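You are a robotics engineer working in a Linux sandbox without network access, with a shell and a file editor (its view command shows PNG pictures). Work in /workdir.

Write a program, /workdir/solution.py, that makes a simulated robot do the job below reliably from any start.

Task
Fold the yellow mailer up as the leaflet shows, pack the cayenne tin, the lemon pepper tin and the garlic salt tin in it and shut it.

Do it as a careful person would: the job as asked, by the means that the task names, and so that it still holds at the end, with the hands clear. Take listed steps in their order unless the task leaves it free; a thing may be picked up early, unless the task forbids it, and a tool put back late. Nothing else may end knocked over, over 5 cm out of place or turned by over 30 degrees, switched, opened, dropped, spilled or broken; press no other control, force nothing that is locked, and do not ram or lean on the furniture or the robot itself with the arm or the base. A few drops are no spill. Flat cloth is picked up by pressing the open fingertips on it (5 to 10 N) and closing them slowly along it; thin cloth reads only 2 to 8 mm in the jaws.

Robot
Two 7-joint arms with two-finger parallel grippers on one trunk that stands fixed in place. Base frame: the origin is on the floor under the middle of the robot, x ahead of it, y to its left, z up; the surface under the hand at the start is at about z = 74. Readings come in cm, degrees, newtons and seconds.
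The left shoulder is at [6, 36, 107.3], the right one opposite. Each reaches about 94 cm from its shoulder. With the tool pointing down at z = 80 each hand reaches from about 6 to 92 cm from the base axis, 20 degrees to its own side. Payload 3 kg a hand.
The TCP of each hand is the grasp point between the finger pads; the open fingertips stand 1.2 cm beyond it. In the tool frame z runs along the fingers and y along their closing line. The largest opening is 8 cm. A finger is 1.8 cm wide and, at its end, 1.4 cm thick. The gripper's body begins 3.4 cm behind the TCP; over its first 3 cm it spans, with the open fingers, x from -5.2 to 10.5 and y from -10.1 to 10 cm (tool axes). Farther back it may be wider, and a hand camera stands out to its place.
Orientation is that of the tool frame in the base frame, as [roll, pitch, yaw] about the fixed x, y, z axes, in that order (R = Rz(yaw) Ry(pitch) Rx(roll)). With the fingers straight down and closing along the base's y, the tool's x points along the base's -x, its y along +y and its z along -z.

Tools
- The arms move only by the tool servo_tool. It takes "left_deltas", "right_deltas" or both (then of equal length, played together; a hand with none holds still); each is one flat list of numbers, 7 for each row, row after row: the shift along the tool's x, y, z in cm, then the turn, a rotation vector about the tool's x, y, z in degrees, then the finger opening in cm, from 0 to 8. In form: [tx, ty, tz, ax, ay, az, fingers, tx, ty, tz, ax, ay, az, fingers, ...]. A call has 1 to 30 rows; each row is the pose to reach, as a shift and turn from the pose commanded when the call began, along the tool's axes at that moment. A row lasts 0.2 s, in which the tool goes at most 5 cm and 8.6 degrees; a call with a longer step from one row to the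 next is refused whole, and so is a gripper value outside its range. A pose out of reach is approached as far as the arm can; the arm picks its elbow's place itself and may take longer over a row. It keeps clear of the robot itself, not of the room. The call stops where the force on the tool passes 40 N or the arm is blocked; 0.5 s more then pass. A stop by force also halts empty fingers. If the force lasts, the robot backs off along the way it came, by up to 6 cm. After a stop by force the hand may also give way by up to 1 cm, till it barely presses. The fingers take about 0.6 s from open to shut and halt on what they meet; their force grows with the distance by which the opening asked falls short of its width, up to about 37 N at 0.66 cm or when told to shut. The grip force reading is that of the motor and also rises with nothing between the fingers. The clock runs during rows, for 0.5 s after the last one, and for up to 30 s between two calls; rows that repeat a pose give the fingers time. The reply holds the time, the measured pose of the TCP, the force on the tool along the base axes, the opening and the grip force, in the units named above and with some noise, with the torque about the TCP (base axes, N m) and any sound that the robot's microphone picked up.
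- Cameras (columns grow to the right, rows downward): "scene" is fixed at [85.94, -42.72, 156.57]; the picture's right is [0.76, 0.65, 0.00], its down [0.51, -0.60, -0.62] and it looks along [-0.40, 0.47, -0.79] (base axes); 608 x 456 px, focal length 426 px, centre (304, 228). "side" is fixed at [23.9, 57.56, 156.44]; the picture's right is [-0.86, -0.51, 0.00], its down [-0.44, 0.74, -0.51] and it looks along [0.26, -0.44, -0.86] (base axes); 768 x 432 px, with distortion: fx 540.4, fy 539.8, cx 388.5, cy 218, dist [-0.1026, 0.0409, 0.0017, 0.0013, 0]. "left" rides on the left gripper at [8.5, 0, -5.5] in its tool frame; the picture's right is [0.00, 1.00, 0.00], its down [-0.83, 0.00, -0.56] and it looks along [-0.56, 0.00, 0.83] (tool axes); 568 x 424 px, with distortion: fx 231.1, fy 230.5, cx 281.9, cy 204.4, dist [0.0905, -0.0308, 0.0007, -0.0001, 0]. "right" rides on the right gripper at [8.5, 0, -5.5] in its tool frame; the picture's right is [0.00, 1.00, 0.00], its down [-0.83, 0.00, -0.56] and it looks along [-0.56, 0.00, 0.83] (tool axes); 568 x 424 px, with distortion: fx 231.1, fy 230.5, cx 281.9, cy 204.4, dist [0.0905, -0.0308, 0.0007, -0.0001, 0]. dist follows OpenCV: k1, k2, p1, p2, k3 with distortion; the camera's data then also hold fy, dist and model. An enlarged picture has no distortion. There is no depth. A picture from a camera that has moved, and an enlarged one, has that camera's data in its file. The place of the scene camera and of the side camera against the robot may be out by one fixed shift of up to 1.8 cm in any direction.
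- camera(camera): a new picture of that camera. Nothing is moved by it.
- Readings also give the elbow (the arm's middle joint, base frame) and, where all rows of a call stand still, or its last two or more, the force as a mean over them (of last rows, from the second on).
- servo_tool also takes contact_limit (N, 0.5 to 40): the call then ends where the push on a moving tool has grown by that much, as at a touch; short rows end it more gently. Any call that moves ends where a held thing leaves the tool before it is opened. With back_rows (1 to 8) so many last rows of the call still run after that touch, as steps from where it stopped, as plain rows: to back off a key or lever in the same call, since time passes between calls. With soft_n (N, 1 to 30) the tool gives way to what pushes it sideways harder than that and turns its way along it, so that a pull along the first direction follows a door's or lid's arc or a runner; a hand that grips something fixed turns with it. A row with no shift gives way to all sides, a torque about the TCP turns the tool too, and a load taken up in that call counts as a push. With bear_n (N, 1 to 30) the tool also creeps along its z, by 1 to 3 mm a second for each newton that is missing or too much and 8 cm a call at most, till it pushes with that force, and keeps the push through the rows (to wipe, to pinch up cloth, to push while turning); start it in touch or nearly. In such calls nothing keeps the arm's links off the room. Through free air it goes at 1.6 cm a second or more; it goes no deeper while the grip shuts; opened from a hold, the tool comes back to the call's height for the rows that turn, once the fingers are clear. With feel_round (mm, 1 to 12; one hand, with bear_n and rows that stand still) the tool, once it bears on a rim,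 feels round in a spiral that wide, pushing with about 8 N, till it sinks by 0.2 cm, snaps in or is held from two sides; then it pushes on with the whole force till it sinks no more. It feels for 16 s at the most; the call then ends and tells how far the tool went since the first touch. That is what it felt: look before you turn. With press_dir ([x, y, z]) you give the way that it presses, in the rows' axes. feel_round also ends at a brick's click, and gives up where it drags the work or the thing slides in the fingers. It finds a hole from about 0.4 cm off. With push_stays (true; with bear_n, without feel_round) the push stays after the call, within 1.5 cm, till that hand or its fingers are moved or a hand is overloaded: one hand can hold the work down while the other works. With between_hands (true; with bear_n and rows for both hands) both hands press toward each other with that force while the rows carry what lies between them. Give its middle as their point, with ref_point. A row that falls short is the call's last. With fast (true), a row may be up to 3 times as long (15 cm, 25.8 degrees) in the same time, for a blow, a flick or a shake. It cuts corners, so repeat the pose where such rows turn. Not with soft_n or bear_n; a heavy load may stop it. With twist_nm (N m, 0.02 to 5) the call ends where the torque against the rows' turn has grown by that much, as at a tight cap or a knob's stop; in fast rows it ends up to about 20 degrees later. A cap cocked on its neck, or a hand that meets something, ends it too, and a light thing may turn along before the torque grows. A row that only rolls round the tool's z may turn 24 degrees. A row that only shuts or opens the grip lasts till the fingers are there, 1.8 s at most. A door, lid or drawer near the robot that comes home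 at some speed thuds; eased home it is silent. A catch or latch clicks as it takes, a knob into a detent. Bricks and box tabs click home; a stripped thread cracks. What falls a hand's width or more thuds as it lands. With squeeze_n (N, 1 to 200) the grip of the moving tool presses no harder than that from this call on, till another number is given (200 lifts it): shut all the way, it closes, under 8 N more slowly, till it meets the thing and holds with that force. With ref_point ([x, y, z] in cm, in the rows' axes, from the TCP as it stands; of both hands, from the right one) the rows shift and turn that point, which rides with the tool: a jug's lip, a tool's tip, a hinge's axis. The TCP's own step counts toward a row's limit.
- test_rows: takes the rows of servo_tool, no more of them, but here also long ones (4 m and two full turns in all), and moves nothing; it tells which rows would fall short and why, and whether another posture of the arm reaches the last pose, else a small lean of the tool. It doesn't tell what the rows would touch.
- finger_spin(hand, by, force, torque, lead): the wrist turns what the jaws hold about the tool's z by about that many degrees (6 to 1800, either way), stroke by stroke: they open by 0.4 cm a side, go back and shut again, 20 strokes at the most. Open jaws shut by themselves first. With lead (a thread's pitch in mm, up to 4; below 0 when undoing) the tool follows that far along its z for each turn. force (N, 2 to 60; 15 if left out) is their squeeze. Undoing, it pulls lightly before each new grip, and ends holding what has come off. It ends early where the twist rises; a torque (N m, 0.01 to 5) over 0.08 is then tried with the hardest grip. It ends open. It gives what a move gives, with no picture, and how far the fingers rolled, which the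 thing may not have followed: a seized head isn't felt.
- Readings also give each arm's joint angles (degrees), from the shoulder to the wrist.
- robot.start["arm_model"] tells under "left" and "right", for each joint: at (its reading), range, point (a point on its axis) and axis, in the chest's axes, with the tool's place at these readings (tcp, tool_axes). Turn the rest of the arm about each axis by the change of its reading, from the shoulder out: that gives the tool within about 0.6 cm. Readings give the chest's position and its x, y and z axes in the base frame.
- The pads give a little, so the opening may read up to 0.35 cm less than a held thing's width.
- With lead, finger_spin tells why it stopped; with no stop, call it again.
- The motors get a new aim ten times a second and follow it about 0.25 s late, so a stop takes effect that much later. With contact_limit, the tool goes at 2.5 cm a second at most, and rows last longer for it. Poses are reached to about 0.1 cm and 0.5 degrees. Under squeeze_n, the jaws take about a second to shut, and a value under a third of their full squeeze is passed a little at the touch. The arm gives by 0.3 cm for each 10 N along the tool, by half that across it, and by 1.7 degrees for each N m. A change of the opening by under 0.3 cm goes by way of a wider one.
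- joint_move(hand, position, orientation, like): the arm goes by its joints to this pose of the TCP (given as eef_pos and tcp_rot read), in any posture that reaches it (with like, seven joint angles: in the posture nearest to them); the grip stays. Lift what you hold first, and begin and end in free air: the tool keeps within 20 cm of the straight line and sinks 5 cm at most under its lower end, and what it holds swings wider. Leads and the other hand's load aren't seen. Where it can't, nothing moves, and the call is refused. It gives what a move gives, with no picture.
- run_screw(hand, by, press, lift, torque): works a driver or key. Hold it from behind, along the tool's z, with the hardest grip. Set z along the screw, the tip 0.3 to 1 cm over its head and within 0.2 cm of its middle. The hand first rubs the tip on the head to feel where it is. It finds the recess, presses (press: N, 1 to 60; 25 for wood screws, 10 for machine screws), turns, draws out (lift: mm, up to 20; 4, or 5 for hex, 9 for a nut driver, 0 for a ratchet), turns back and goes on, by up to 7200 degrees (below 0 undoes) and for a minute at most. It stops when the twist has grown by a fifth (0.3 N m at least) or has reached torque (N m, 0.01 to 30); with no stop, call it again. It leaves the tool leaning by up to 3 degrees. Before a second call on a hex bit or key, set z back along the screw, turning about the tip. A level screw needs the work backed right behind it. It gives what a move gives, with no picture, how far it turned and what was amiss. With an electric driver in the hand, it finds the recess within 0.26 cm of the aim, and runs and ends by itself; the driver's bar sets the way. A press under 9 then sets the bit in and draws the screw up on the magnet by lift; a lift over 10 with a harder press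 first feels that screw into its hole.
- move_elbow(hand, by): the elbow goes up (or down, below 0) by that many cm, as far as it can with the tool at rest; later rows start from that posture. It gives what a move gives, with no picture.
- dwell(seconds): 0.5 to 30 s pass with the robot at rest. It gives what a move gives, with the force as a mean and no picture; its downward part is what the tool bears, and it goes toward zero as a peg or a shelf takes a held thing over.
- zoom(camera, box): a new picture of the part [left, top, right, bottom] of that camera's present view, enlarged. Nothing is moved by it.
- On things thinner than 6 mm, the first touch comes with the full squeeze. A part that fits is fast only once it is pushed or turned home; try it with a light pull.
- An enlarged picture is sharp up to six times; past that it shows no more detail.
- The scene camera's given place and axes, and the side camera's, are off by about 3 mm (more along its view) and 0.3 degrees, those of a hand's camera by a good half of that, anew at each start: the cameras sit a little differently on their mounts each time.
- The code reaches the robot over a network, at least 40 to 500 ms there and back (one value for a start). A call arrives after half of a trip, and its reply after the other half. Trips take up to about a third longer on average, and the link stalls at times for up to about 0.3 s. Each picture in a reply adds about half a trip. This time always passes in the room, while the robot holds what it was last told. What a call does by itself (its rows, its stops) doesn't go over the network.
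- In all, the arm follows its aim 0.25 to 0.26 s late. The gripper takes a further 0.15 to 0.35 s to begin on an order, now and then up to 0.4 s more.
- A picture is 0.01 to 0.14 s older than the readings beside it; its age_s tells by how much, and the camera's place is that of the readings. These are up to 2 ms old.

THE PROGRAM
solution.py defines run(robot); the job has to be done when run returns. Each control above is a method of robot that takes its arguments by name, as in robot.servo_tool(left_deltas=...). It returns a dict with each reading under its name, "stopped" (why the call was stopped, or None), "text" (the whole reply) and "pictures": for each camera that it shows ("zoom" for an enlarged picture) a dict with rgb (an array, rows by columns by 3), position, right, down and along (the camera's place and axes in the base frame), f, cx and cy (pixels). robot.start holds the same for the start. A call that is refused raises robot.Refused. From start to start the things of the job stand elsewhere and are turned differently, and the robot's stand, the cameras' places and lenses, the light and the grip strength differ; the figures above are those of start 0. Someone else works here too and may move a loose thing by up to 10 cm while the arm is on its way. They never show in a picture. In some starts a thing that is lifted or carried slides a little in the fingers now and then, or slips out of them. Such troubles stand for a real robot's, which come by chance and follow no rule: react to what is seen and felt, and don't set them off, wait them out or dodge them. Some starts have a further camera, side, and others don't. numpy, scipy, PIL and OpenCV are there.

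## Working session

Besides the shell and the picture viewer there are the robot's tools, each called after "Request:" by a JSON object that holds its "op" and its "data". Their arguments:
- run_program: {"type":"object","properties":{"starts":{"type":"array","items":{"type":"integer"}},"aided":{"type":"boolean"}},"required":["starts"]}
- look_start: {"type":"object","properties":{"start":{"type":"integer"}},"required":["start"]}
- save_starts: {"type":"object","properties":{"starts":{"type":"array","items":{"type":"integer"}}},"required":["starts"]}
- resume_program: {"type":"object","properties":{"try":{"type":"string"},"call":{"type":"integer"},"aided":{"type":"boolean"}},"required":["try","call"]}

Start 0 reads:
time: 0.0
left_eef_pos: [65.76, 19.56, 98.09]
left_tcp_rot: [-180.0, 0.0, 180.0]
left_force: [0.3, 0.5, 0.5]
left_moment: [0.01, 0.0, 0.0]
left_grip_width: 8.0
left_finger_force: 0.1
left_joint angles: [10.9, 17.6, 4.8, 108.9, -1.8, 53.6, 16.6]
left_elbow: [22.87, 31.91, 134.99]
right_eef_pos: [47.47, -25.81, 100.79]
right_tcp_rot: [-180.0, 0.0, 180.0]
right_force: [0.1, -0.1, -1.0]
right_moment: [-0.02, -0.02, 0.01]
right_grip_width: 7.99
right_finger_force: 0.1
right_joint angles: [6.3, -16.1, 7.4, 146.1, 2.7, 49.9, 11.7]
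right_elbow: [5.12, -34.91, 139.93]
chest position: [-0.01, -0.01, 107.28]
chest axes: [[1.0, 0.0004, 0.0], [-0.0004, 1.0, 0.0], [0.0, 0.0, 1.0]]
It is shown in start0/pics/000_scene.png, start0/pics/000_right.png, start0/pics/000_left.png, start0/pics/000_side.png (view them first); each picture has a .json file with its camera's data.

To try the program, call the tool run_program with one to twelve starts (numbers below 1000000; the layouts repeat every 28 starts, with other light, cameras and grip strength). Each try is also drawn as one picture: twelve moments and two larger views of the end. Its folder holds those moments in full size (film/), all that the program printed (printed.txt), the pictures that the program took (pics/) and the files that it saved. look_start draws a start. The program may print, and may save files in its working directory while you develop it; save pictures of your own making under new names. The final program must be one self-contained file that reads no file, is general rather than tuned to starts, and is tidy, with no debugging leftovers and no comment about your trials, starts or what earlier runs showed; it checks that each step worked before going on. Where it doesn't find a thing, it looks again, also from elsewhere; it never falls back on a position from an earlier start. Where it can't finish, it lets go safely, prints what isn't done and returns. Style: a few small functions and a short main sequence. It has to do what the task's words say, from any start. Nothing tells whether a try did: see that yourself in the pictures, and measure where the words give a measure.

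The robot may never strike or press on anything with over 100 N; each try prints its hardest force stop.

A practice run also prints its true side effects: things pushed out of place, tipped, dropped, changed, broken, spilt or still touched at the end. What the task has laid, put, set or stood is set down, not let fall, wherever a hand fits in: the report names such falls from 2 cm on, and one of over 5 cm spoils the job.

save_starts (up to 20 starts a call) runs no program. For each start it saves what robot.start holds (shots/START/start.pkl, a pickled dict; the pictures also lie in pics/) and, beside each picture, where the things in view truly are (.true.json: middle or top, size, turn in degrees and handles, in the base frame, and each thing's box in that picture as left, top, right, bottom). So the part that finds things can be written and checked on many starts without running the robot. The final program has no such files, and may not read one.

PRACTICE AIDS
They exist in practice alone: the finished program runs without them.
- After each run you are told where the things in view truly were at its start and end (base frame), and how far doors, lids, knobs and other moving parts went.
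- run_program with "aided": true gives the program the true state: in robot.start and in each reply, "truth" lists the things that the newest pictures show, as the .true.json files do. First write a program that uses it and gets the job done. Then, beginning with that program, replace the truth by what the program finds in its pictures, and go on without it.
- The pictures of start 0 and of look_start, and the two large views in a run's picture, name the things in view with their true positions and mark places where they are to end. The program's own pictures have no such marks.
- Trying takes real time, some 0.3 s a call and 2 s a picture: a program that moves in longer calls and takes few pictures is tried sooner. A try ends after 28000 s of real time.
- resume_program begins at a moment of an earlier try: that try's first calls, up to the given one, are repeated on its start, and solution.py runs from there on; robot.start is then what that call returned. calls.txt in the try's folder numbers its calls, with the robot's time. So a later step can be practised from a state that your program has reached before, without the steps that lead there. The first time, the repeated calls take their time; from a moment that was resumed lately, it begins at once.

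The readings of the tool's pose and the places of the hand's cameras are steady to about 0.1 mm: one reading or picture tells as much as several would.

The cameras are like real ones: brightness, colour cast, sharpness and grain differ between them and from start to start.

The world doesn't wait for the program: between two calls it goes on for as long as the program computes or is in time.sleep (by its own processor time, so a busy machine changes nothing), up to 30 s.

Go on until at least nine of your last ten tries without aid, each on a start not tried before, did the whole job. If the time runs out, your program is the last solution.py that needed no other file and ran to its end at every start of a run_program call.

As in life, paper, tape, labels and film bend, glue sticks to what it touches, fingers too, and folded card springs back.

```bash
cd /workdir; ls -laR . | head -50; cat start0/pics/*.json; nproc; free -g; python3 -c "import cv2, numpy, scipy; print(cv2.__version__, numpy.__version__, scipy.__version__)"; pip list 2>/dev/null
```

```text
.:
total 16
drwxr-xr-x  4 agent agent 4096 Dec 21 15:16 .
drwxr-xr-x 22 root  root  4096 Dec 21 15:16 ..
drwxr-xr-x  2 agent agent 4096 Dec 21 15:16 pics
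drwxr-xr-x  3 agent agent 4096 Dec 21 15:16 start0

./pics:
total 8
drwxr-xr-x 2 agent agent 4096 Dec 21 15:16 .
drwxr-xr-x 4 agent agent 4096 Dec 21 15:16 ..

./start0:
total 12
drwxr-xr-x 3 agent agent 4096 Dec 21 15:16 .
drwxr-xr-x 4 agent agent 4096 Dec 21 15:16 ..
drwxr-xr-x 2 agent agent 4096 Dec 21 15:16 pics

./start0/pics:
total 1416
drwxr-xr-x 2 agent agent   4096 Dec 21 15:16 .
drwxr-xr-x 3 agent agent   4096 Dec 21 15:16 ..
-rw-r--r-- 1 agent agent    273 Jan  1  1970 000_left.json
-rw-r--r-- 1 agent agent 299936 Jan  1  1970 000_left.png
-rw-r--r-- 1 agent agent    273 Jan  1  1970 000_right.json
-rw-r--r-- 1 agent agent 287217 Jan  1  1970 000_right.png
-rw-r--r-- 1 agent agent    196 Jan  1  1970 000_scene.json
-rw-r--r-- 1 agent agent 404032 Jan  1  1970 000_scene.png
-rw-r--r-- 1 agent agent    274 Jan  1  1970 000_side.json
-rw-r--r-- 1 agent agent 424088 Jan  1  1970 000_side.png
{"position": [57.15, 19.63, 103.62], "right": [-0.0013, 1.0, 0.0022], "down": [0.8271, -0.0002, 0.5621], "along": [0.5621, 0.0026, -0.8271], "f": 231.1, "cx": 281.9, "cy": 204.4, "fy": 230.5, "dist": [0.0905, -0.0308, 0.0007, -0.0001, 0], "model": "radial", "age_s": 0.048}{"position": [38.91, -25.8, 106.25], "right": [-0.0013, 1.0, 0.0025], "down": [0.8272, -0.0004, 0.5619], "along": [0.5619, 0.0028, -0.8272], "f": 231.1, "cx": 281.9, "cy": 204.4, "fy": 230.5, "dist": [0.0905, -0.0308, 0.0007, -0.0001, 0], "model": "radial", "age_s": 0.033}{"position": [85.94, -42.72, 156.57], "right": [0.7572, 0.6532, 0.0], "down": [0.5149, -0.5969, -0.6153], "along": [-0.4019, 0.4659, -0.7883], "f": 426.2, "cx": 304.0, "cy": 228.0, "age_s": 0.025}{"position": [23.9, 57.56, 156.44], "right": [-0.8601, -0.5101, 0.0], "down": [-0.4385, 0.7394, -0.5108], "along": [0.2606, -0.4394, -0.8597], "f":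 540.4, "cx": 388.5, "cy": 218.0, "fy": 539.8, "dist": [-0.1026, 0.0409, 0.0017, 0.0013, 0], "model": "radial", "age_s": 0.025}2
               total        used        free      shared  buff/cache   available
Mem:               3           0           3           0           0           3
Swap:              0           0           0
4.12.0 2.3.5 1.16.1
```

View /workdir/start0/pics/000_scene.png

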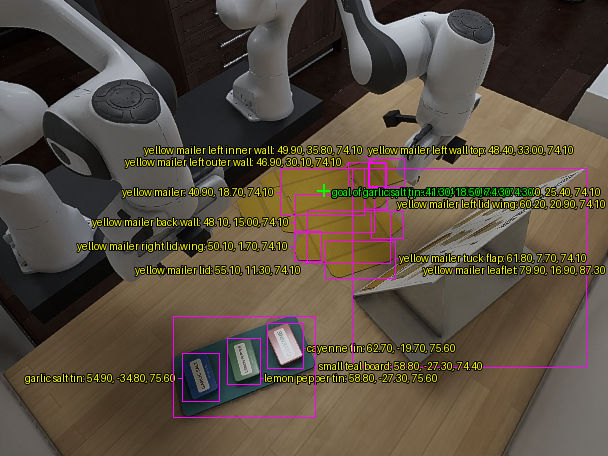

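View /workdir/start0/pics/000_right.png

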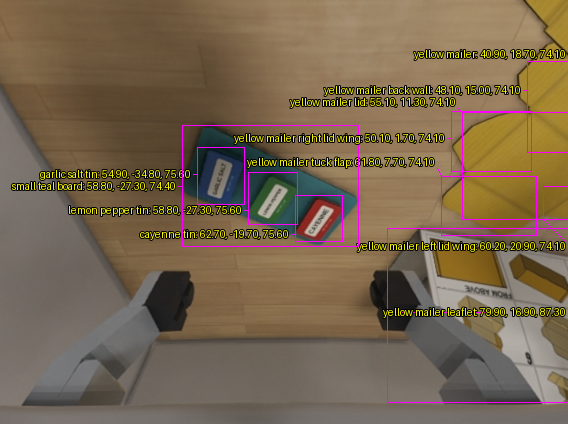

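View /workdir/start0/pics/000_left.png

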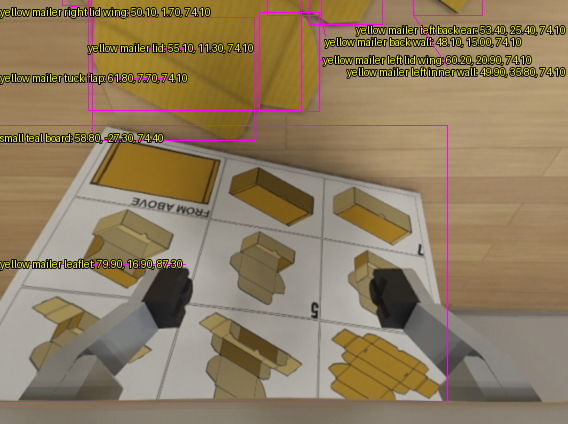

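View /workdir/start0/pics/000_side.png

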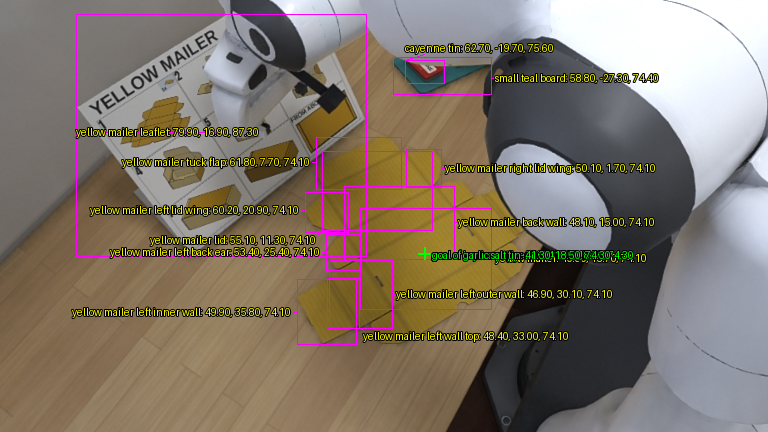

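Request:
{"op": "save_starts", "data": {"starts": [0,1,2,3,4,5,6,7,8,9,10,11,12,13,14,15,16,17,18,19]}}

```text
shots/0: start.pkl, pics/000_scene.true.json, pics/000_right.true.json, pics/000_left.true.json, pics/000_side.true.json
shots/1: start.pkl, pics/000_scene.true.json, pics/000_right.true.json, pics/000_left.true.json, pics/000_side.true.json
shots/2: start.pkl, pics/000_scene.true.json, pics/000_right.true.json, pics/000_left.true.json, pics/000_side.true.json
shots/3: start.pkl, pics/000_scene.true.json, pics/000_right.true.json, pics/000_left.true.json, pics/000_side.true.json
shots/4: start.pkl, pics/000_scene.true.json, pics/000_right.true.json, pics/000_left.true.json, pics/000_side.true.json
shots/5: start.pkl, pics/000_scene.true.json, pics/000_right.true.json, pics/000_left.true.json, pics/000_side.true.json
shots/6: start.pkl, pics/000_scene.true.json, pics/000_right.true.json, pics/000_left.true.json, pics/000_side.true.json
shots/7: start.pkl, pics/000_scene.true.json, pics/000_right.true.json, pics/000_left.true.json, pics/000_side.true.json
shots/8: start.pkl, pics/000_scene.true.json, pics/000_right.true.json, pics/000_left.true.json, pics/000_side.true.json
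shots/9: start.pkl, pics/000_scene.true.json, pics/000_right.true.json, pics/000_left.true.json, pics/000_side.true.json
shots/10: start.pkl, pics/000_scene.true.json, pics/000_right.true.json, pics/000_left.true.json, pics/000_side.true.json
shots/11: start.pkl, pics/000_scene.true.json, pics/000_right.true.json, pics/000_left.true.json, pics/000_side.true.json
shots/12: start.pkl, pics/000_scene.true.json, pics/000_right.true.json, pics/000_left.true.json, pics/000_side.true.json
shots/13: start.pkl, pics/000_scene.true.json, pics/000_right.true.json, pics/000_left.true.json, pics/000_side.true.json
shots/14: start.pkl, pics/000_scene.true.json, pics/000_right.true.json, pics/000_left.true.json, pics/000_side.true.json
shots/15: start.pkl, pics/000_scene.true.json, pics/000_right.true.json, pics/000_left.true.json, pics/000_side.true.json
shots/16: start.pkl, pics/000_scene.true.json, pics/000_right.true.json, pics/000_left.true.json, pics/000_side.true.json
shots/17: start.pkl, pics/000_scene.true.json, pics/000_right.true.json, pics/000_left.true.json, pics/000_side.true.json
shots/18: start.pkl, pics/000_scene.true.json, pics/000_right.true.json, pics/000_left.true.json, pics/000_side.true.json
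shots/19: start.pkl, pics/000_scene.true.json, pics/000_right.true.json, pics/000_left.true.json, pics/000_side.true.json
```

Request:
{"op": "save_starts", "data": {"starts": [20,21,22,23,24,25,26,27]}}

```text
shots/20: start.pkl, pics/000_scene.true.json, pics/000_right.true.json, pics/000_left.true.json, pics/000_side.true.json
shots/21: start.pkl, pics/000_scene.true.json, pics/000_right.true.json, pics/000_left.true.json, pics/000_side.true.json
shots/22: start.pkl, pics/000_scene.true.json, pics/000_right.true.json, pics/000_left.true.json, pics/000_side.true.json
shots/23: start.pkl, pics/000_scene.true.json, pics/000_right.true.json, pics/000_left.true.json, pics/000_side.true.json
shots/24: start.pkl, pics/000_scene.true.json, pics/000_right.true.json, pics/000_left.true.json, pics/000_side.true.json
shots/25: start.pkl, pics/000_scene.true.json, pics/000_right.true.json, pics/000_left.true.json, pics/000_side.true.json
shots/26: start.pkl, pics/000_scene.true.json, pics/000_right.true.json, pics/000_left.true.json, pics/000_side.true.json
shots/27: start.pkl, pics/000_scene.true.json, pics/000_right.true.json, pics/000_left.true.json, pics/000_side.true.json
```

```bash
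cd /workdir; ls -R shots/0; cat shots/0/pics/000_scene.true.json; python3 -c "
import pickle
s=pickle.load(open('shots/0/start.pkl','rb'))
for k,v in s.items():
    if k=='pictures':
        for c,p in v.items(): print(c,{a:(b if a!='rgb' else b.shape) for a,b in p.items()})
    else: print(k,repr(v))
"
```

```text
shots/0:
pics
start.pkl

shots/0/pics:
000_left.json
000_left.png
000_left.true.json
000_right.json
000_right.png
000_right.true.json
000_scene.json
000_scene.png
000_scene.true.json
000_side.json
000_side.png
000_side.true.json
{"time_s": 0.0, "things": [{"name": "yellow mailer", "centre": [40.9, 18.7, 74.1], "size": [19.6, 10.3, 0.3], "yaw": -118.0, "tilt": 0, "foot_top_z": [74.0, 74.3], "box": [280, 168, 364, 215]}, {"name": "cayenne tin", "centre": [62.7, -19.7, 75.6], "size": [7.8, 4.9, 1.6], "yaw": 156.0, "tilt": 0, "foot_top_z": [74.8, 76.4], "box": [267, 323, 303, 368]}, {"name": "yellow mailer inside", "top": [41.3, 18.5, 74.3], "size": [15.2, 7.6], "yaw": -118.0}, {"name": "lemon pepper tin", "centre": [58.8, -27.3, 75.6], "size": [7.8, 4.9, 1.6], "yaw": 151.0, "tilt": 0, "foot_top_z": [74.8, 76.4], "box": [227, 338, 260, 384]}, {"name": "garlic salt tin", "centre": [54.9, -34.8, 75.6], "size": [7.8, 4.9, 1.6], "yaw": 157.0, "tilt": 0, "foot_top_z": [74.8, 76.4], "box": [182, 353, 219, 401]}, {"name": "yellow mailer leaflet", "centre": [79.9, 16.9, 87.3], "size": [42.0, 19.3, 26.5], "yaw": -103.0, "tilt": 0, "foot_top_z": [74.0, 100.5], "box": [352, 168, 586, 367]}, {"name": "yellow mailer left lid wing", "centre": [60.2, 20.9, 74.1], "handles": [[62.0, 22.2, 74.1]], "moves": "turns", "axis": [0.89, -0.47, 0.0], "pivot": [59.0, 19.0, 74.1], "now": 0.0, "shut_open": [90.0, 0.0], "box": [371, 211, 403, 238]}, {"name": "yellow mailer tuck flap", "centre":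 [61.8, 7.7, 74.1], "handles": [[63.4, 6.9, 74.1]], "moves": "turns", "axis": [-0.47, -0.89, 0.0], "pivot": [59.5, 9.0, 74.1], "now": -0.0, "shut_open": [90.0, 0.0], "box": [325, 241, 395, 278]}, {"name": "yellow mailer lid", "centre": [55.1, 11.3, 74.1], "moves": "turns", "axis": [-0.47, -0.89, 0.0], "pivot": [50.7, 13.6, 74.1], "now": -0.0, "shut_open": [90.0, 0.0], "box": [307, 211, 390, 263]}, {"name": "yellow mailer left back ear", "centre": [53.4, 25.4, 74.1], "handles": [[53.9, 27.1, 74.1]], "moves": "turns", "axis": [0.89, -0.47, 0.0], "pivot": [52.6, 23.3, 74.1], "now": 0.0, "shut_open": [90.0, 0.0], "box": [364, 190, 387, 209]}, {"name": "small teal board", "centre": [58.8, -27.3, 74.4], "size": [12.0, 26.0, 0.8], "yaw": 153.0, "tilt": 0, "foot_top_z": [74.0, 74.8], "box": [173, 316, 315, 417]}, {"name": "yellow mailer back wall", "centre": [48.1, 15.0, 74.1], "moves": "turns", "axis": [-0.47, -0.89, 0.0], "pivot": [45.5, 16.3, 74.1], "now": -0.0, "shut_open": [90.0, 0.0], "box": [295, 194, 374, 232]}, {"name": "yellow mailer left outer wall", "centre": [46.9, 30.1, 74.1], "moves": "turns", "axis": [0.89, -0.47, 0.0], "pivot": [45.5, 27.4, 74.1], "now": -0.0, "shut_open": [90.0, 0.0], "box": [348, 162, 385, 194]}, {"name": "yellow mailer left wall top", "centre": [48.4, 33.0, 74.1], "moves": "turns", "axis": [0.89, -0.47, 0.0], "pivot": [48.2, 32.7, 74.1], "now": -0.0, "shut_open": [90.0, 0.0], "box": [368, 163, 386, 187]}, {"name": "yellow mailer left inner wall", "centre": [49.9, 35.8, 74.1], "handles": [[50.9, 37.7, 74.1]], "moves": "turns", "axis": [0.89, -0.47, 0.0], "pivot": [48.5, 33.3, 74.1], "now": -0.0, "shut_open": [90.0, 0.0], "box": [369, 158, 404, 186]}, {"name": "yellow mailer right lid wing", "centre": [50.1, 1.7, 74.1], "handles": [[50.0, -0.6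, 74.1]], "moves": "turns", "axis": [-0.89, 0.47, 0.0], "pivot": [50.9, 3.6, 74.1], "now": 0.0, "shut_open": [90.0, 0.0], "box": [294, 231, 321, 261]}]}stopped None
text 'time: 0.0\nleft_eef_pos: [65.76, 19.56, 98.09]\nleft_tcp_rot: [-180.0, 0.0, 180.0]\nleft_force: [0.3, 0.5, 0.5]\nleft_moment: [0.01, 0.0, 0.0]\nleft_grip_width: 8.0\nleft_finger_force: 0.1\nleft_joint angles: [10.9, 17.6, 4.8, 108.9, -1.8, 53.6, 16.6]\nleft_elbow: [22.87, 31.91, 134.99]\nright_eef_pos: [47.47, -25.81, 100.79]\nright_tcp_rot: [-180.0, 0.0, 180.0]\nright_force: [0.1, -0.1, -1.0]\nright_moment: [-0.02, -0.02, 0.01]\nright_grip_width: 7.99\nright_finger_force: 0.1\nright_joint angles: [6.3, -16.1, 7.4, 146.1, 2.7, 49.9, 11.7]\nright_elbow: [5.12, -34.91, 139.93]\nchest position: [-0.01, -0.01, 107.28]\nchest axes: [[1.0, 0.0004, 0.0], [-0.0004, 1.0, 0.0], [0.0, 0.0, 1.0]]'
time 0.0
left_eef_pos [65.76, 19.56, 98.09]
left_tcp_rot [-180.0, 0.0, 180.0]
left_force [0.3, 0.5, 0.5]
left_moment [0.01, 0.0, 0.0]
left_grip_width 8.0
left_finger_force 0.1
left_joint angles [10.9, 17.6, 4.8, 108.9, -1.8, 53.6, 16.6]
left_elbow [22.87, 31.91, 134.99]
right_eef_pos [47.47, -25.81, 100.79]
right_tcp_rot [-180.0, 0.0, 180.0]
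right_force [0.1, -0.1, -1.0]
right_moment [-0.02, -0.02, 0.01]
right_grip_width 7.99
right_finger_force 0.1
right_joint angles [6.3, -16.1, 7.4, 146.1, 2.7, 49.9, 11.7]
right_elbow [5.12, -34.91, 139.93]
chest position [-0.01, -0.01, 107.28]
chest axes [[1.0, 0.0004, 0.0], [-0.0004, 1.0, 0.0], [0.0, 0.0, 1.0]]
scene {'position': array([ 85.94, -42.72, 156.57]), 'right': array([0.7572, 0.6532, 0.    ]), 'down': array([ 0.5149, -0.5969, -0.6153]), 'along': array([-0.4019,  0.4659, -0.7883]), 'f': 426.2, 'cx': 304.0, 'cy': 228.0, 'age_s': 0.025, 'rgb': (456, 608, 3)}
right {'position': array([ 38.91, -25.8 , 106.25]), 'right': array([-0.0013,  1.    ,  0.0025]), 'down': array([ 8.272e-01, -4.000e-04,  5.619e-01]), 'along': array([ 0.5619,  0.0028, -0.8272]), 'f': 231.1, 'cx': 281.9, 'cy': 204.4, 'fy': 230.5, 'dist': array([ 0.0905, -0.0308,  0.0007, -0.0001,  0.    ]), 'model': 'radial', 'age_s': 0.033, 'rgb': (424, 568, 3)}
left {'position': array([ 57.15,  19.63, 103.62]), 'right': array([-0.0013,  1.    ,  0.0022]), 'down': array([ 8.271e-01, -2.000e-04,  5.621e-01]), 'along': array([ 0.5621,  0.0026, -0.8271]), 'f': 231.1, 'cx': 281.9, 'cy': 204.4, 'fy': 230.5, 'dist': array([ 0.0905, -0.0308,  0.0007, -0.0001,  0.    ]), 'model': 'radial', 'age_s': 0.048, 'rgb': (424, 568, 3)}
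side {'position': array([ 23.9 ,  57.56, 156.44]), 'right': array([-0.8601, -0.5101,  0.    ]), 'down': array([-0.4385,  0.7394, -0.5108]), 'along': array([ 0.2606, -0.4394, -0.8597]), 'f': 540.4, 'cx': 388.5, 'cy': 218.0, 'fy': 539.8, 'dist': array([-0.1026,  0.0409,  0.0017,  0.0013,  0.    ]), 'model': 'radial', 'age_s': 0.025, 'rgb': (432, 768, 3)}
arm_model {'left': {'at': [10.93, 17.59, 4.82, 108.88, -1.81, 53.59, 16.62], 'range': [[-164.0, 164.0], [-99.0, 99.0], [-164.0, 164.0], [6.0, 174.0], [-164.0, 164.0], [-33.0, 179.0], [-209.0, 119.0]], 'point': [[6.0, 36.0, 0.0], [6.0, 36.0, 0.0], [15.38, 34.19, 30.12], [22.94, 32.02, 27.64], [57.32, 22.05, 11.48], [57.32, 22.05, 11.48], [65.76, 19.53, 0.78]], 'axis': [[0.0, 0.0, -1.0], [0.1896, 0.9819, 0.0], [-0.2968, 0.0573, -0.9532], [0.2676, 0.9632, -0.0254], [-0.7713, 0.2299, 0.5935], [0.2857, 0.9583, 0.0], [-0.0001, 0.0, 1.0]], 'slides': [False, False, False, False, False, False, False], 'tcp': [65.76, 19.53, -9.22], 'tool_axes': [[-1.0, -0.0004, -0.0001], [-0.0004, 1.0, 0.0], [0.0001, 0.0, -1.0]]}, 'right': {'at': [6.32, -16.12, 7.45, 146.13, 2.7, 49.89, 11.71], 'range': [[-164.0, 164.0], [-99.0, 99.0], [-164.0, 164.0], [6.0, 174.0], [-164.0, 164.0], [-33.0, 179.0], [-209.0, 119.0]], 'point': [[6.0, -36.0, 0.0], [6.0, -36.0, 0.0], [-2.72, -36.97, 30.36], [4.97, -35.04, 32.63], [38.85, -27.61, 14.19], [38.85, -27.61, 14.19], [47.46, -25.82, 3.49]], 'axis': [[0.0, 0.0, 1.0], [-0.11, 0.9939, 0.0], [-0.276, -0.0306, 0.9607], [-0.2328, 0.9719, -0.036], [0.7489, 0.1556, -0.6442], [-0.2033, 0.9791, 0.0], [0.0, 0.0, -1.0]], 'slides': [False, False, False, False, False, False, False], 'tcp': [47.46, -25.82, -6.51], 'tool_axes': [[-1.0, -0.0004, 0.0], [-0.0004, 1.0, 0.0], [0.0, 0.0, -1.0]]}}
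```

```bash
cd /workdir; cat > summ.py <<'E'
import pickle,json,glob
for i in range(28):
    s=pickle.load(open(f'shots/{i}/start.pkl','rb'))
    th={}
    for f in glob.glob(f'shots/{i}/pics/*.true.json'):
        for t in json.load(open(f))['things']: th[t['name']]=t
    m=th.get('yellow mailer',{}); l=th.get('yellow mailer leaflet',{}); b=[t for n,t in th.items() if 'board' in n]
    print(i,list(s['pictures']),'M',m.get('centre'),m.get('size'),m.get('yaw'),'L',l.get('centre'),l.get('yaw'),'B',[(t['name'],t['centre'],t['yaw']) for t in b], [ (t['size'],t['yaw']) for n,t in th.items() if n.endswith('tin')][:3], [n for n in th if 'mailer' not in n and 'tin' not in n and 'board' not in n], s['chest position'])
E
python3 summ.py; python3 -c "
from PIL import Image
for k in range(2):
    im=Image.new('RGB',(456*4,342*4))
    for j in range(14):
        i=k*14+j
        im.paste(Image.open(f'shots/{i}/pics/000_scene.png').convert('RGB').resize((456,342)),((j%4)*456,(j//4)*342))
    im.save(f'pics/ov{k}.jpg',quality=90)
"
```

```text
0 ['scene', 'right', 'left', 'side'] M [40.9, 18.7, 74.1] [19.6, 10.3, 0.3] -118.0 L [79.9, 16.9, 87.3] -103.0 B [('small teal board', [58.8, -27.3, 74.4], 153.0)] [([7.8, 4.9, 1.6], 156.0), ([7.8, 4.9, 1.6], 151.0), ([7.8, 4.9, 1.6], 157.0)] [] [-0.01, -0.01, 107.28]
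1 ['scene', 'right', 'left', 'side'] M [50.5, 23.8, 74.1] [19.6, 10.3, 0.3] -121.0 L None None B [('small teal board', [66.8, -15.5, 74.4], 102.0)] [([7.8, 4.9, 1.6], 105.0), ([7.8, 4.9, 1.6], 100.0), ([7.8, 4.9, 1.6], 106.0)] [] [-0.01, 0.0, 107.31]
2 ['scene', 'right', 'left', 'side'] M [58.0, 17.5, 74.1] [19.6, 10.3, 0.3] -17.0 L [88.7, 25.4, 87.3] -79.0 B [('small teal board', [63.0, -16.7, 74.4], 33.0)] [([7.8, 4.9, 1.6], 36.0), ([7.8, 4.9, 1.6], 31.0), ([7.8, 4.9, 1.6], 37.0)] [] [0.0, -0.01, 107.3]
3 ['scene', 'right', 'left', 'side'] M [56.6, 11.5, 74.1] [19.6, 10.3, 0.3] -73.0 L None None B [('small teal board', [54.1, -24.5, 74.4], -156.0)] [([7.8, 4.9, 1.6], -153.0), ([7.8, 4.9, 1.6], -158.0), ([7.8, 4.9, 1.6], -152.0)] [] [-0.01, 0.0, 107.3]
4 ['scene', 'right', 'left', 'side'] M [49.7, 20.1, 74.1] [19.6, 10.3, 0.3] -104.0 L None None B [] [([7.8, 4.9, 1.6], 179.0), ([7.8, 4.9, 1.6], 174.0), ([7.8, 4.9, 1.6], 180.0)] [] [-0.0, -0.01, 107.29]
5 ['scene', 'right', 'left', 'side'] M [43.6, 19.5, 74.1] [19.6, 10.3, 0.3] -26.0 L [78.8, 28.2, 87.3] -101.0 B [('small teal board', [44.2, -15.3, 74.4], -142.0)] [([7.8, 4.9, 1.6], -139.0), ([7.8, 4.9, 1.6], -144.0), ([7.8, 4.9, 1.6], -138.0)] [] [-0.01, 0.0, 107.29]
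6 ['scene', 'right', 'left', 'side'] M [52.0, 25.0, 74.1] [19.6, 10.3, 0.3] -64.0 L None None B [] [([7.8, 4.9, 1.6], 148.0), ([7.8, 4.9, 1.6], 143.0), ([7.8, 4.9, 1.6], 149.0)] [] [-0.0, 0.01, 107.31]
7 ['scene', 'right', 'left', 'side'] M [56.7, 24.2, 74.1] [19.6, 10.3, 0.3] 163.0 L None None B [('small teal board', [66.1, -17.9, 74.4], 58.0)] [([7.8, 4.9, 1.6], 61.0), ([7.8, 4.9, 1.6], 56.0), ([7.8, 4.9, 1.6], 62.0)] [] [0.01, -0.0, 107.29]
8 ['scene', 'right', 'left', 'side'] M [47.9, 16.0, 74.2] [19.6, 10.3, 0.3] -79.0 L [89.5, 22.3, 87.3] -81.0 B [] [([7.8, 4.9, 1.6], 11.0), ([7.8, 4.9, 1.6], 6.0), ([7.8, 4.9, 1.6], 12.0)] [] [0.01, -0.0, 107.32]
9 ['scene', 'right', 'left', 'side'] M [51.6, 18.2, 74.1] [19.6, 10.3, 0.3] 68.0 L [77.9, 22.6, 87.3] -93.0 B [('small teal board', [52.4, -19.7, 74.4], 37.0)] [([7.8, 4.9, 1.6], 40.0), ([7.8, 4.9, 1.6], 35.0), ([7.8, 4.9, 1.6], 41.0)] [] [-0.01, -0.01, 107.3]
10 ['scene', 'right', 'left', 'side'] M [48.5, 20.6, 74.1] [19.6, 10.3, 0.3] -105.0 L [90.0, 25.6, 87.3] -94.0 B [('small teal board', [67.9, -15.4, 74.4], 158.0)] [([7.8, 4.9, 1.6], 161.0), ([7.8, 4.9, 1.6], 156.0), ([7.8, 4.9, 1.6], 162.0)] [] [0.0, -0.01, 107.29]
11 ['scene', 'right', 'left', 'side'] M [51.6, 11.5, 74.1] [19.6, 10.3, 0.3] -37.0 L [85.1, 23.5, 87.3] -82.0 B [('small teal board', [66.8, -24.4, 74.4], -2.0)] [([7.8, 4.9, 1.6], 1.0), ([7.8, 4.9, 1.6], -4.0), ([7.8, 4.9, 1.6], 2.0)] [] [-0.0, 0.01, 107.31]
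12 ['scene', 'right', 'left', 'side'] M [50.3, 18.9, 74.1] [19.6, 10.3, 0.3] -89.0 L None None B [('small teal board', [72.2, -21.7, 74.4], 87.0)] [([7.8, 4.9, 1.6], 90.0), ([7.8, 4.9, 1.6], 85.0), ([7.8, 4.9, 1.6], 91.0)] [] [-0.01, -0.0, 107.31]
13 ['scene', 'right', 'left', 'side'] M [61.4, 17.6, 74.1] [19.6, 10.3, 0.3] 72.0 L None None B [('small teal board', [49.5, -20.3, 74.4], -172.0)] [([7.8, 4.9, 1.6], -169.0), ([7.8, 4.9, 1.6], -174.0), ([7.8, 4.9, 1.6], -168.0)] [] [0.01, -0.0, 107.28]
14 ['scene', 'right', 'left', 'side'] M [52.2, 21.9, 74.1] [19.6, 10.3, 0.3] -23.0 L None None B [] [([7.8, 4.9, 1.6], -105.0), ([7.8, 4.9, 1.6], -110.0), ([7.8, 4.9, 1.6], -104.0)] [] [-0.0, 0.0, 107.29]
15 ['scene', 'right', 'left', 'side'] M [59.5, 17.7, 74.1] [19.6, 10.3, 0.3] -27.0 L None None B [('small teal board', [48.0, -24.5, 74.4], 9.0)] [([7.8, 4.9, 1.6], 12.0), ([7.8, 4.9, 1.6], 7.0), ([7.8, 4.9, 1.6], 13.0)] [] [0.01, 0.02, 107.32]
16 ['scene', 'right', 'left', 'side'] M [57.3, 19.4, 74.1] [19.6, 10.3, 0.3] -66.0 L None None B [('small teal board', [54.2, -18.3, 74.4], -178.0)] [([7.8, 4.9, 1.6], -175.0), ([7.8, 4.9, 1.6], 180.0), ([7.8, 4.9, 1.6], -174.0)] [] [0.02, -0.01, 107.3]
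17 ['scene', 'right', 'left', 'side'] M [60.6, 14.9, 74.1] [19.6, 10.3, 0.3] 81.0 L None None B [] [([7.8, 4.9, 1.6], 83.0), ([7.8, 4.9, 1.6], 78.0), ([7.8, 4.9, 1.6], 84.0)] [] [0.02, -0.01, 107.31]
18 ['scene', 'right', 'left', 'side'] M [54.1, 3.0, 74.2] [19.6, 10.3, 0.3] -62.0 L None None B [('small teal board', [52.0, -28.3, 74.4], -6.0)] [([7.8, 4.9, 1.6], -3.0), ([7.8, 4.9, 1.6], -8.0), ([7.8, 4.9, 1.6], -2.0)] [] [-0.0, -0.01, 107.3]
19 ['scene', 'right', 'left', 'side'] M [36.8, 10.3, 74.1] [19.6, 10.3, 0.3] -103.0 L [77.4, 22.7, 87.3] -101.0 B [('small teal board', [62.1, -14.0, 74.4], 97.0)] [([7.8, 4.9, 1.6], 100.0), ([7.8, 4.9, 1.6], 95.0), ([7.8, 4.9, 1.6], 101.0)] [] [0.01, 0.0, 107.31]
20 ['scene', 'right', 'left', 'side'] M [50.7, 22.7, 74.1] [19.6, 10.3, 0.3] -105.0 L None None B [('small teal board', [61.1, -18.9, 74.4], -125.0)] [([7.8, 4.9, 1.6], -122.0), ([7.8, 4.9, 1.6], -127.0), ([7.8, 4.9, 1.6], -121.0)] [] [0.01, 0.02, 107.32]
21 ['scene', 'right', 'left', 'side'] M [48.4, 20.4, 74.1] [19.6, 10.3, 0.3] -77.0 L None None B [('small teal board', [56.3, -20.8, 74.4], 58.0)] [([7.8, 4.9, 1.6], 61.0), ([7.8, 4.9, 1.6], 56.0), ([7.8, 4.9, 1.6], 62.0)] [] [-0.01, 0.0, 107.31]
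22 ['scene', 'right', 'left', 'side'] M [45.4, 24.1, 74.1] [19.6, 10.3, 0.3] -136.0 L None None B [('small teal board', [62.2, -16.9, 74.4], -93.0)] [([7.8, 4.9, 1.6], -90.0), ([7.8, 4.9, 1.6], -95.0), ([7.8, 4.9, 1.6], -89.0)] [] [-0.02, -0.01, 107.32]
23 ['scene', 'right', 'left', 'side'] M [61.5, 17.0, 74.1] [19.6, 10.3, 0.3] -69.0 L None None B [('small teal board', [66.4, -19.1, 74.4], -147.0)] [([7.8, 4.9, 1.6], -144.0), ([7.8, 4.9, 1.6], -149.0), ([7.8, 4.9, 1.6], -143.0)] [] [0.01, -0.03, 107.28]
24 ['scene', 'right', 'left', 'side'] M [49.1, 26.3, 74.1] [19.6, 10.3, 0.3] -85.0 L None None B [('small teal board', [54.4, -16.8, 74.4], 14.0)] [([7.8, 4.9, 1.6], 17.0), ([7.8, 4.9, 1.6], 12.0), ([7.8, 4.9, 1.6], 18.0)] [] [0.01, 0.01, 107.32]
25 ['scene', 'right', 'left', 'side'] M [46.4, 14.6, 74.1] [19.6, 10.3, 0.3] 26.0 L [79.1, 22.8, 87.3] -93.0 B [('small teal board', [59.9, -16.1, 74.4], 9.0)] [([7.8, 4.9, 1.6], 12.0), ([7.8, 4.9, 1.6], 7.0), ([7.8, 4.9, 1.6], 13.0)] [] [0.02, 0.01, 107.29]
26 ['scene', 'right', 'left', 'side'] M [49.0, 23.0, 74.1] [19.6, 10.3, 0.3] -88.0 L None None B [('small teal board', [53.0, -13.0, 74.4], 85.0)] [([7.8, 4.9, 1.6], 88.0), ([7.8, 4.9, 1.6], 83.0), ([7.8, 4.9, 1.6], 89.0)] [] [-0.0, 0.01, 107.31]
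27 ['scene', 'right', 'left', 'side'] M [50.4, 28.4, 74.1] [19.6, 10.3, 0.3] -40.0 L [83.4, 30.4, 87.3] -104.0 B [('small teal board', [65.5, -19.0, 74.4], 11.0)] [([7.8, 4.9, 1.6], 14.0), ([7.8, 4.9, 1.6], 9.0), ([7.8, 4.9, 1.6], 15.0)] [] [-0.0, -0.01, 107.3]
```

View /workdir/pics/ov0.jpg

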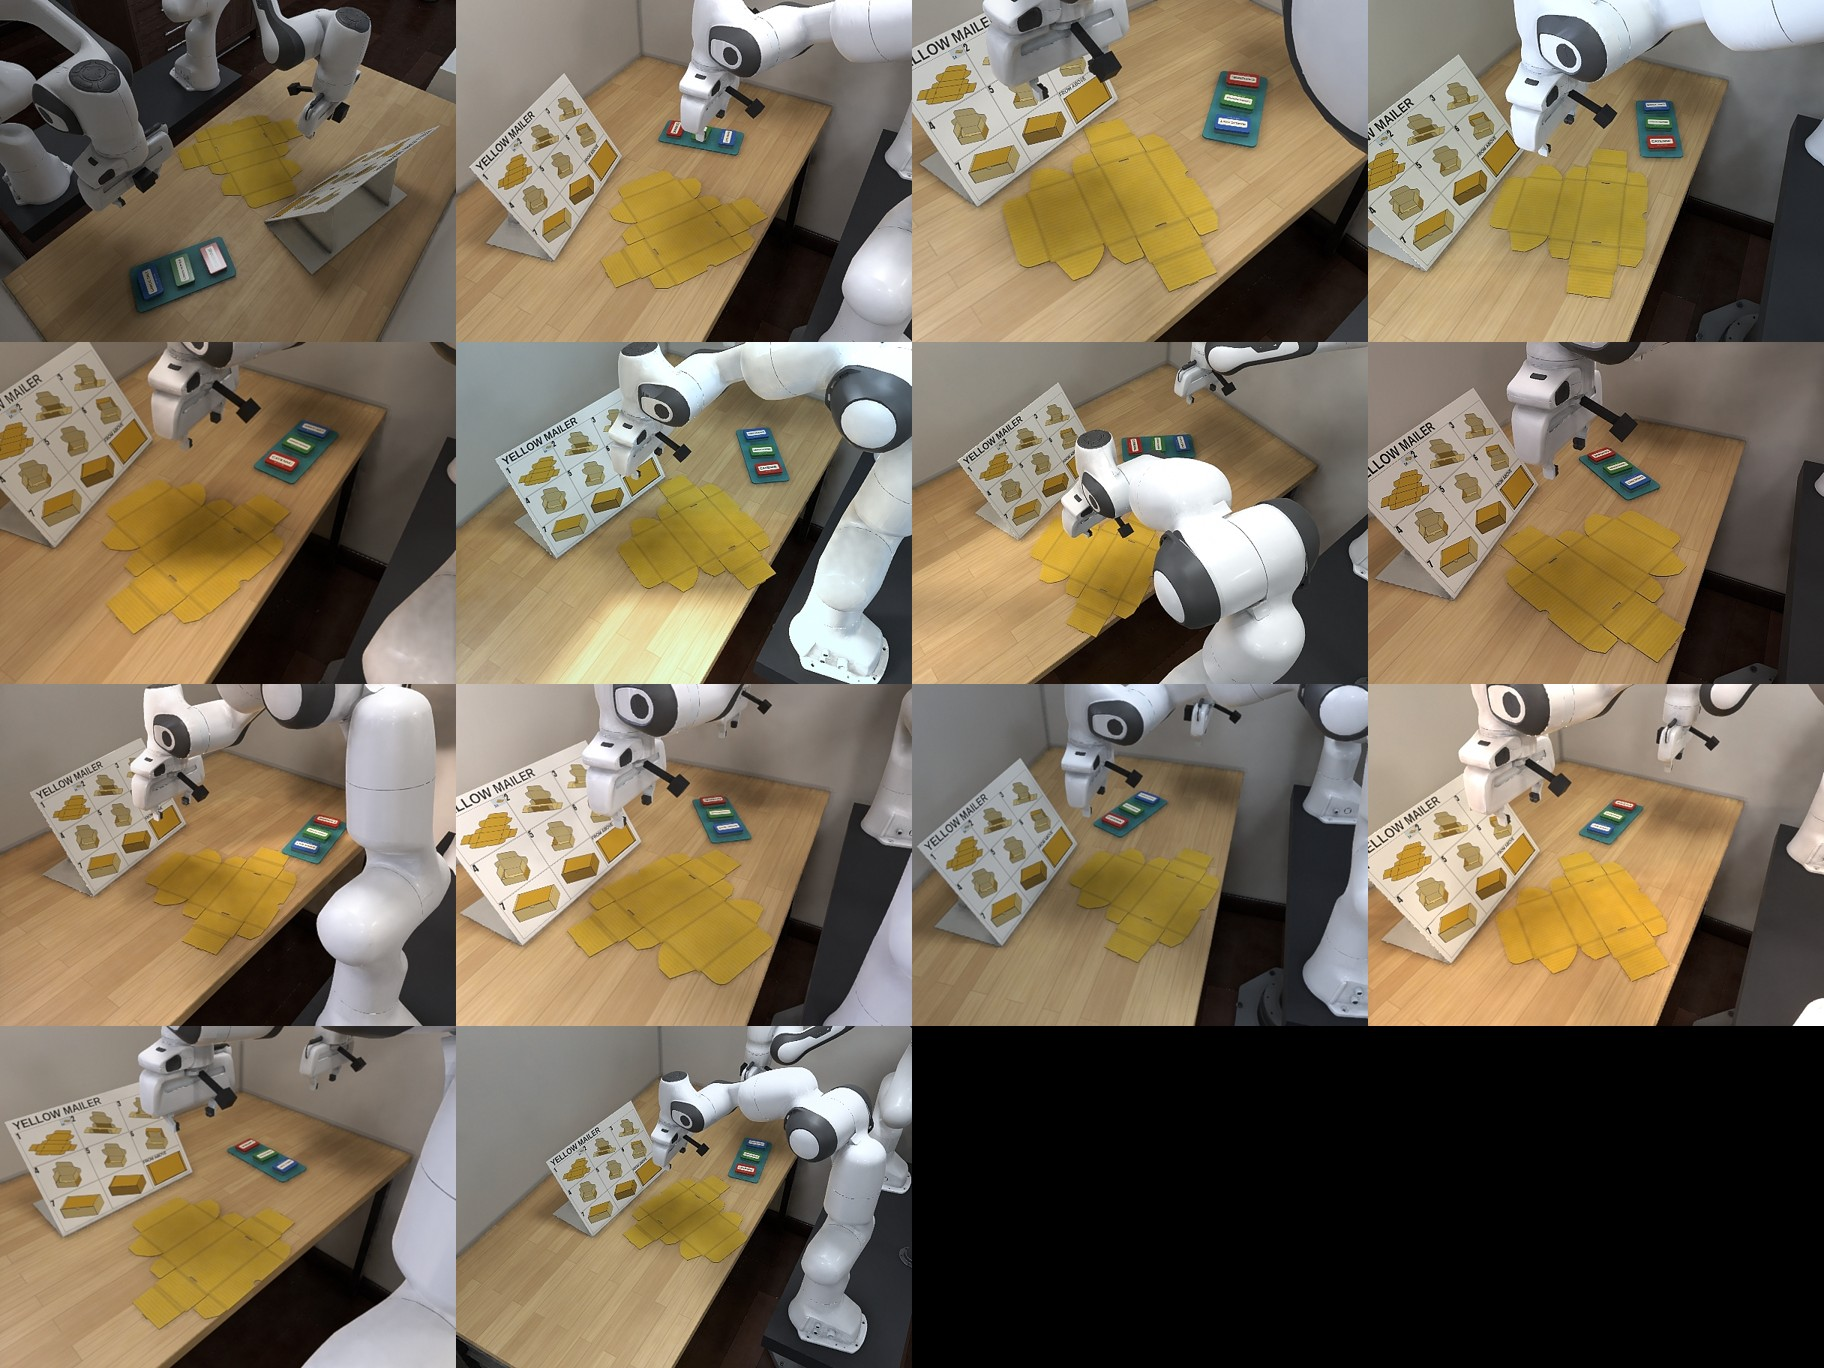

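```bash
cd /workdir; cat > solution.py <<'E'
import numpy as np, pickle
from PIL import Image
def run(robot):
    print([a for a in dir(robot) if not a.startswith('__')])
    r=robot.joint_move(hand='left',position=[52,18,104],orientation=[-180,0,180])
    print(r['text'])
    r=robot.camera(camera='scene')
    for b in ([0,100,230,330],[0,150,110,260],[70,125,170,225],[120,100,220,200],[10,200,110,300],[70,180,170,280],[130,150,230,250],[30,230,130,330],[100,210,200,310]):
        r=robot.zoom(camera='scene',box=b)
    r=robot.camera(camera='left')
    print(r['text'], r.keys(), r['pictures'].keys())
    print(r.get('truth'))
E
```

```text
(no output)
```

Request:
{"op": "run_program", "data": {"starts": [9], "aided": true}}

```text
start 9: the program ran to its end; ended at 4 s after 12 calls; force stops 0; side effects: none; picture: runs/003_start9/film.png
truly, at the start (base frame, cm): yellow mailer middle [51.6, 18.2, 74.1], turned 68.0 degrees; cayenne tin middle [57.6, -26.4, 75.6], turned 40.0 degrees; yellow mailer inside top [51.3, 18.4, 74.3], turned 68.0 degrees; lemon pepper tin middle [52.4, -19.7, 75.6], turned 35.0 degrees; garlic salt tin middle [47.3, -12.9, 75.6], turned 41.0 degrees; yellow mailer right outer wall middle [56.5, 30.1, 74.1], turned to -0.0 degrees (shut 90.0, open 0.0); yellow mailer front wall middle [59.1, 15.2, 74.1], turned to 0.0 degrees (shut 90.0, open 0.0); yellow mailer right front ear middle [63.5, 26.1, 74.1], turned to -0.0 degrees (shut 90.0, open 0.0); small teal board middle [52.4, -19.7, 74.4], turned 37.0 degrees; yellow mailer back wall middle [44.1, 21.3, 74.1], turned to -0.0 degrees (shut 90.0, open 0.0); yellow mailer right back ear middle [48.8, 32.1, 74.1], turned to 0.0 degrees (shut 90.0, open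 0.0); yellow mailer right wall top middle [57.8, 33.1, 74.1], turned to -0.0 degrees (shut 90.0, open 0.0); yellow mailer right inner wall middle [59.0, 36.1, 74.1], turned to -0.0 degrees (shut 90.0, open 0.0); yellow mailer leaflet middle [77.9, 22.6, 87.3], turned -93.0 degrees; yellow mailer right lid wing middle [40.9, 34.4, 74.1], turned to 0.0 degrees (shut 90.0, open 0.0); yellow mailer lid middle [36.8, 24.3, 74.1], turned to -0.0 degrees (shut 90.0, open 0.0)
truly, at the end (base frame, cm): yellow mailer middle [51.6, 18.2, 74.1], turned 68.0 degrees; cayenne tin middle [57.6, -26.4, 75.6], turned 40.0 degrees; yellow mailer inside top [51.3, 18.4, 74.3], turned 68.0 degrees; lemon pepper tin middle [52.4, -19.7, 75.6], turned 35.0 degrees; garlic salt tin middle [47.3, -12.9, 75.6], turned 41.0 degrees; small teal board middle [52.4, -19.7, 74.4], turned 37.0 degrees; yellow mailer front wall middle [59.1, 15.2, 74.1], turned to 0.0 degrees (shut 90.0, open 0.0); yellow mailer back wall middle [44.1, 21.3, 74.1], turned to -0.0 degrees (shut 90.0, open 0.0); yellow mailer left outer wall middle [46.8, 6.4, 74.1], turned to -0.0 degrees (shut 90.0, open 0.0); yellow mailer right outer wall middle [56.5, 30.1, 74.1], turned to -0.0 degrees (shut 90.0, open 0.0); yellow mailer left front ear middle [54.5, 4.3, 74.1], turned to -0.0 degrees (shut 90.0, open 0.0); yellow mailer right front ear middle [63.5, 26.1, 74.1], turned to -0.0 degrees (shut 90.0, open 0.0); yellow mailer left back ear middle [39.8, 10.4, 74.1], turned to 0.0 degrees (shut 90.0, open 0.0); yellow mailer right back ear middle [48.8, 32.1, 74.1], turned to 0.0 degrees (shut 90.0, open 0.0); yellow mailer leaflet middle [77.9, 22.6, 87.3], turned -93.0 degrees; yellow mailer left wall top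 middle [45.5, 3.3, 74.1], turned to -0.0 degrees (shut 90.0, open 0.0)
truly, parts that move: yellow mailer right outer wall turns from 90 (shut) to 0 (open) degrees: -0 at the start, -0 to -0 on the way, -0 at the end; yellow mailer front wall turns from 90 (shut) to 0 (open) degrees: 0 at the start, 0 to 0 on the way, 0 at the end; yellow mailer right front ear turns from 90 (shut) to 0 (open) degrees: -0 at the start, -0 to -0 on the way, -0 at the end; yellow mailer back wall turns from 90 (shut) to 0 (open) degrees: -0 at the start, -0 to -0 on the way, -0 at the end; yellow mailer right back ear turns from 90 (shut) to 0 (open) degrees: 0 at the start, 0 to 0 on the way, 0 at the end; yellow mailer right wall top turns from 90 (shut) to 0 (open) degrees: -0 at the start, -0 to -0 on the way, -0 at the end; yellow mailer right inner wall turns from 90 (shut) to 0 (open) degrees: -0 at the start, -0 to -0 on the way, -0 at the end; yellow mailer right lid wing turns from 90 (shut) to 0 (open) degrees: 0 at the start, 0 to 0 on the way, 0 at the end
, 'yaw': 40.0, 'tilt': 0, 'foot_top_z': [74.8, 76.4]}, {'name': 'yellow mailer inside', 'top': [51.3, 18.4, 74.3], 'size': [15.2, 7.6], 'yaw': 68.0}, {'name': 'lemon pepper tin', 'centre': [52.4, -19.7, 75.6], 'size': [7.8, 4.9, 1.6], 'yaw': 35.0, 'tilt': 0, 'foot_top_z': [74.8, 76.4]}, {'name': 'garlic salt tin', 'centre': [47.3, -12.9, 75.6], 'size': [7.8, 4.9, 1.6], 'yaw': 41.0, 'tilt': 0, 'foot_top_z': [74.8, 76.4]}, {'name': 'small teal board', 'centre': [52.4, -19.7, 74.4], 'size': [12.0, 26.0, 0.8], 'yaw': 37.0, 'tilt': 0, 'foot_top_z': [74.0, 74.8]}, {'name': 'yellow mailer front wall', 'centre': [59.1, 15.2, 74.1], 'moves': 'turns', 'axis': [-0.38, -0.92, 0.0], 'pivot': [56.4, 16.3, 74.1], 'now': 0.0, 'shut_open':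 [90.0, 0.0]}, {'name': 'yellow mailer back wall', 'centre': [44.1, 21.3, 74.1], 'moves': 'turns', 'axis': [0.38, 0.92, 0.0], 'pivot': [46.9, 20.2, 74.1], 'now': -0.0, 'shut_open': [90.0, 0.0]}, {'name': 'yellow mailer left outer wall', 'centre': [46.8, 6.4, 74.1], 'moves': 'turns', 'axis': [-0.92, 0.38, 0.0], 'pivot': [47.9, 9.1, 74.1], 'now': -0.0, 'shut_open': [90.0, 0.0]}, {'name': 'yellow mailer right outer wall', 'centre': [56.5, 30.1, 74.1], 'moves': 'turns', 'axis': [0.92, -0.38, 0.0], 'pivot': [55.4, 27.3, 74.1], 'now': -0.0, 'shut_open': [90.0, 0.0]}, {'name': 'yellow mailer left front ear', 'centre': [54.5, 4.3, 74.1], 'handles': [[53.5, 2.9, 74.1]], 'moves': 'turns', 'axis': [-0.92, 0.38, 0.0], 'pivot': [55.6, 6.3, 74.1], 'now': -0.0, 'shut_open': [90.0, 0.0]}, {'name': 'yellow mailer right front ear', 'centre': [63.5, 26.1, 74.1], 'handles': [[63.8, 27.8, 74.1]], 'moves': 'turns', 'axis': [0.92, -0.38, 0.0], 'pivot': [62.8, 23.9, 74.1], 'now': -0.0, 'shut_open': [90.0, 0.0]}, {'name': 'yellow mailer left back ear', 'centre': [39.8, 10.4, 74.1], 'handles': [[39.5, 8.7, 74.1]], 'moves': 'turns', 'axis': [-0.92, 0.38, 0.0], 'pivot': [40.5, 12.6, 74.1], 'now': 0.0, 'shut_open': [90.0, 0.0]}, {'name': 'yellow mailer right back ear', 'centre': [48.8, 32.1, 74.1], 'handles': [[49.8, 33.5, 74.1]], 'moves': 'turns', 'axis': [0.92, -0.38, 0.0], 'pivot': [47.7, 30.1, 74.1], 'now': 0.0, 'shut_open': [90.0, 0.0]}, {'name': 'yellow mailer leaflet', 'centre': [77.9, 22.6, 87.3], 'size': [42.0, 19.3, 26.5], 'yaw': -93.0, 'tilt': 0, 'foot_top_z': [74.0, 100.5]}, {'name': 'yellow mailer left wall top', 'centre': [45.5, 3.3, 74.1], 'moves': 'turns', 'axis': [-0.92, 0.38, 0.0], 'pivot': [45.7, 3.7, 74.1], 'now': -0.0, 'shut_open': [90.0, 0.0]}]
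```

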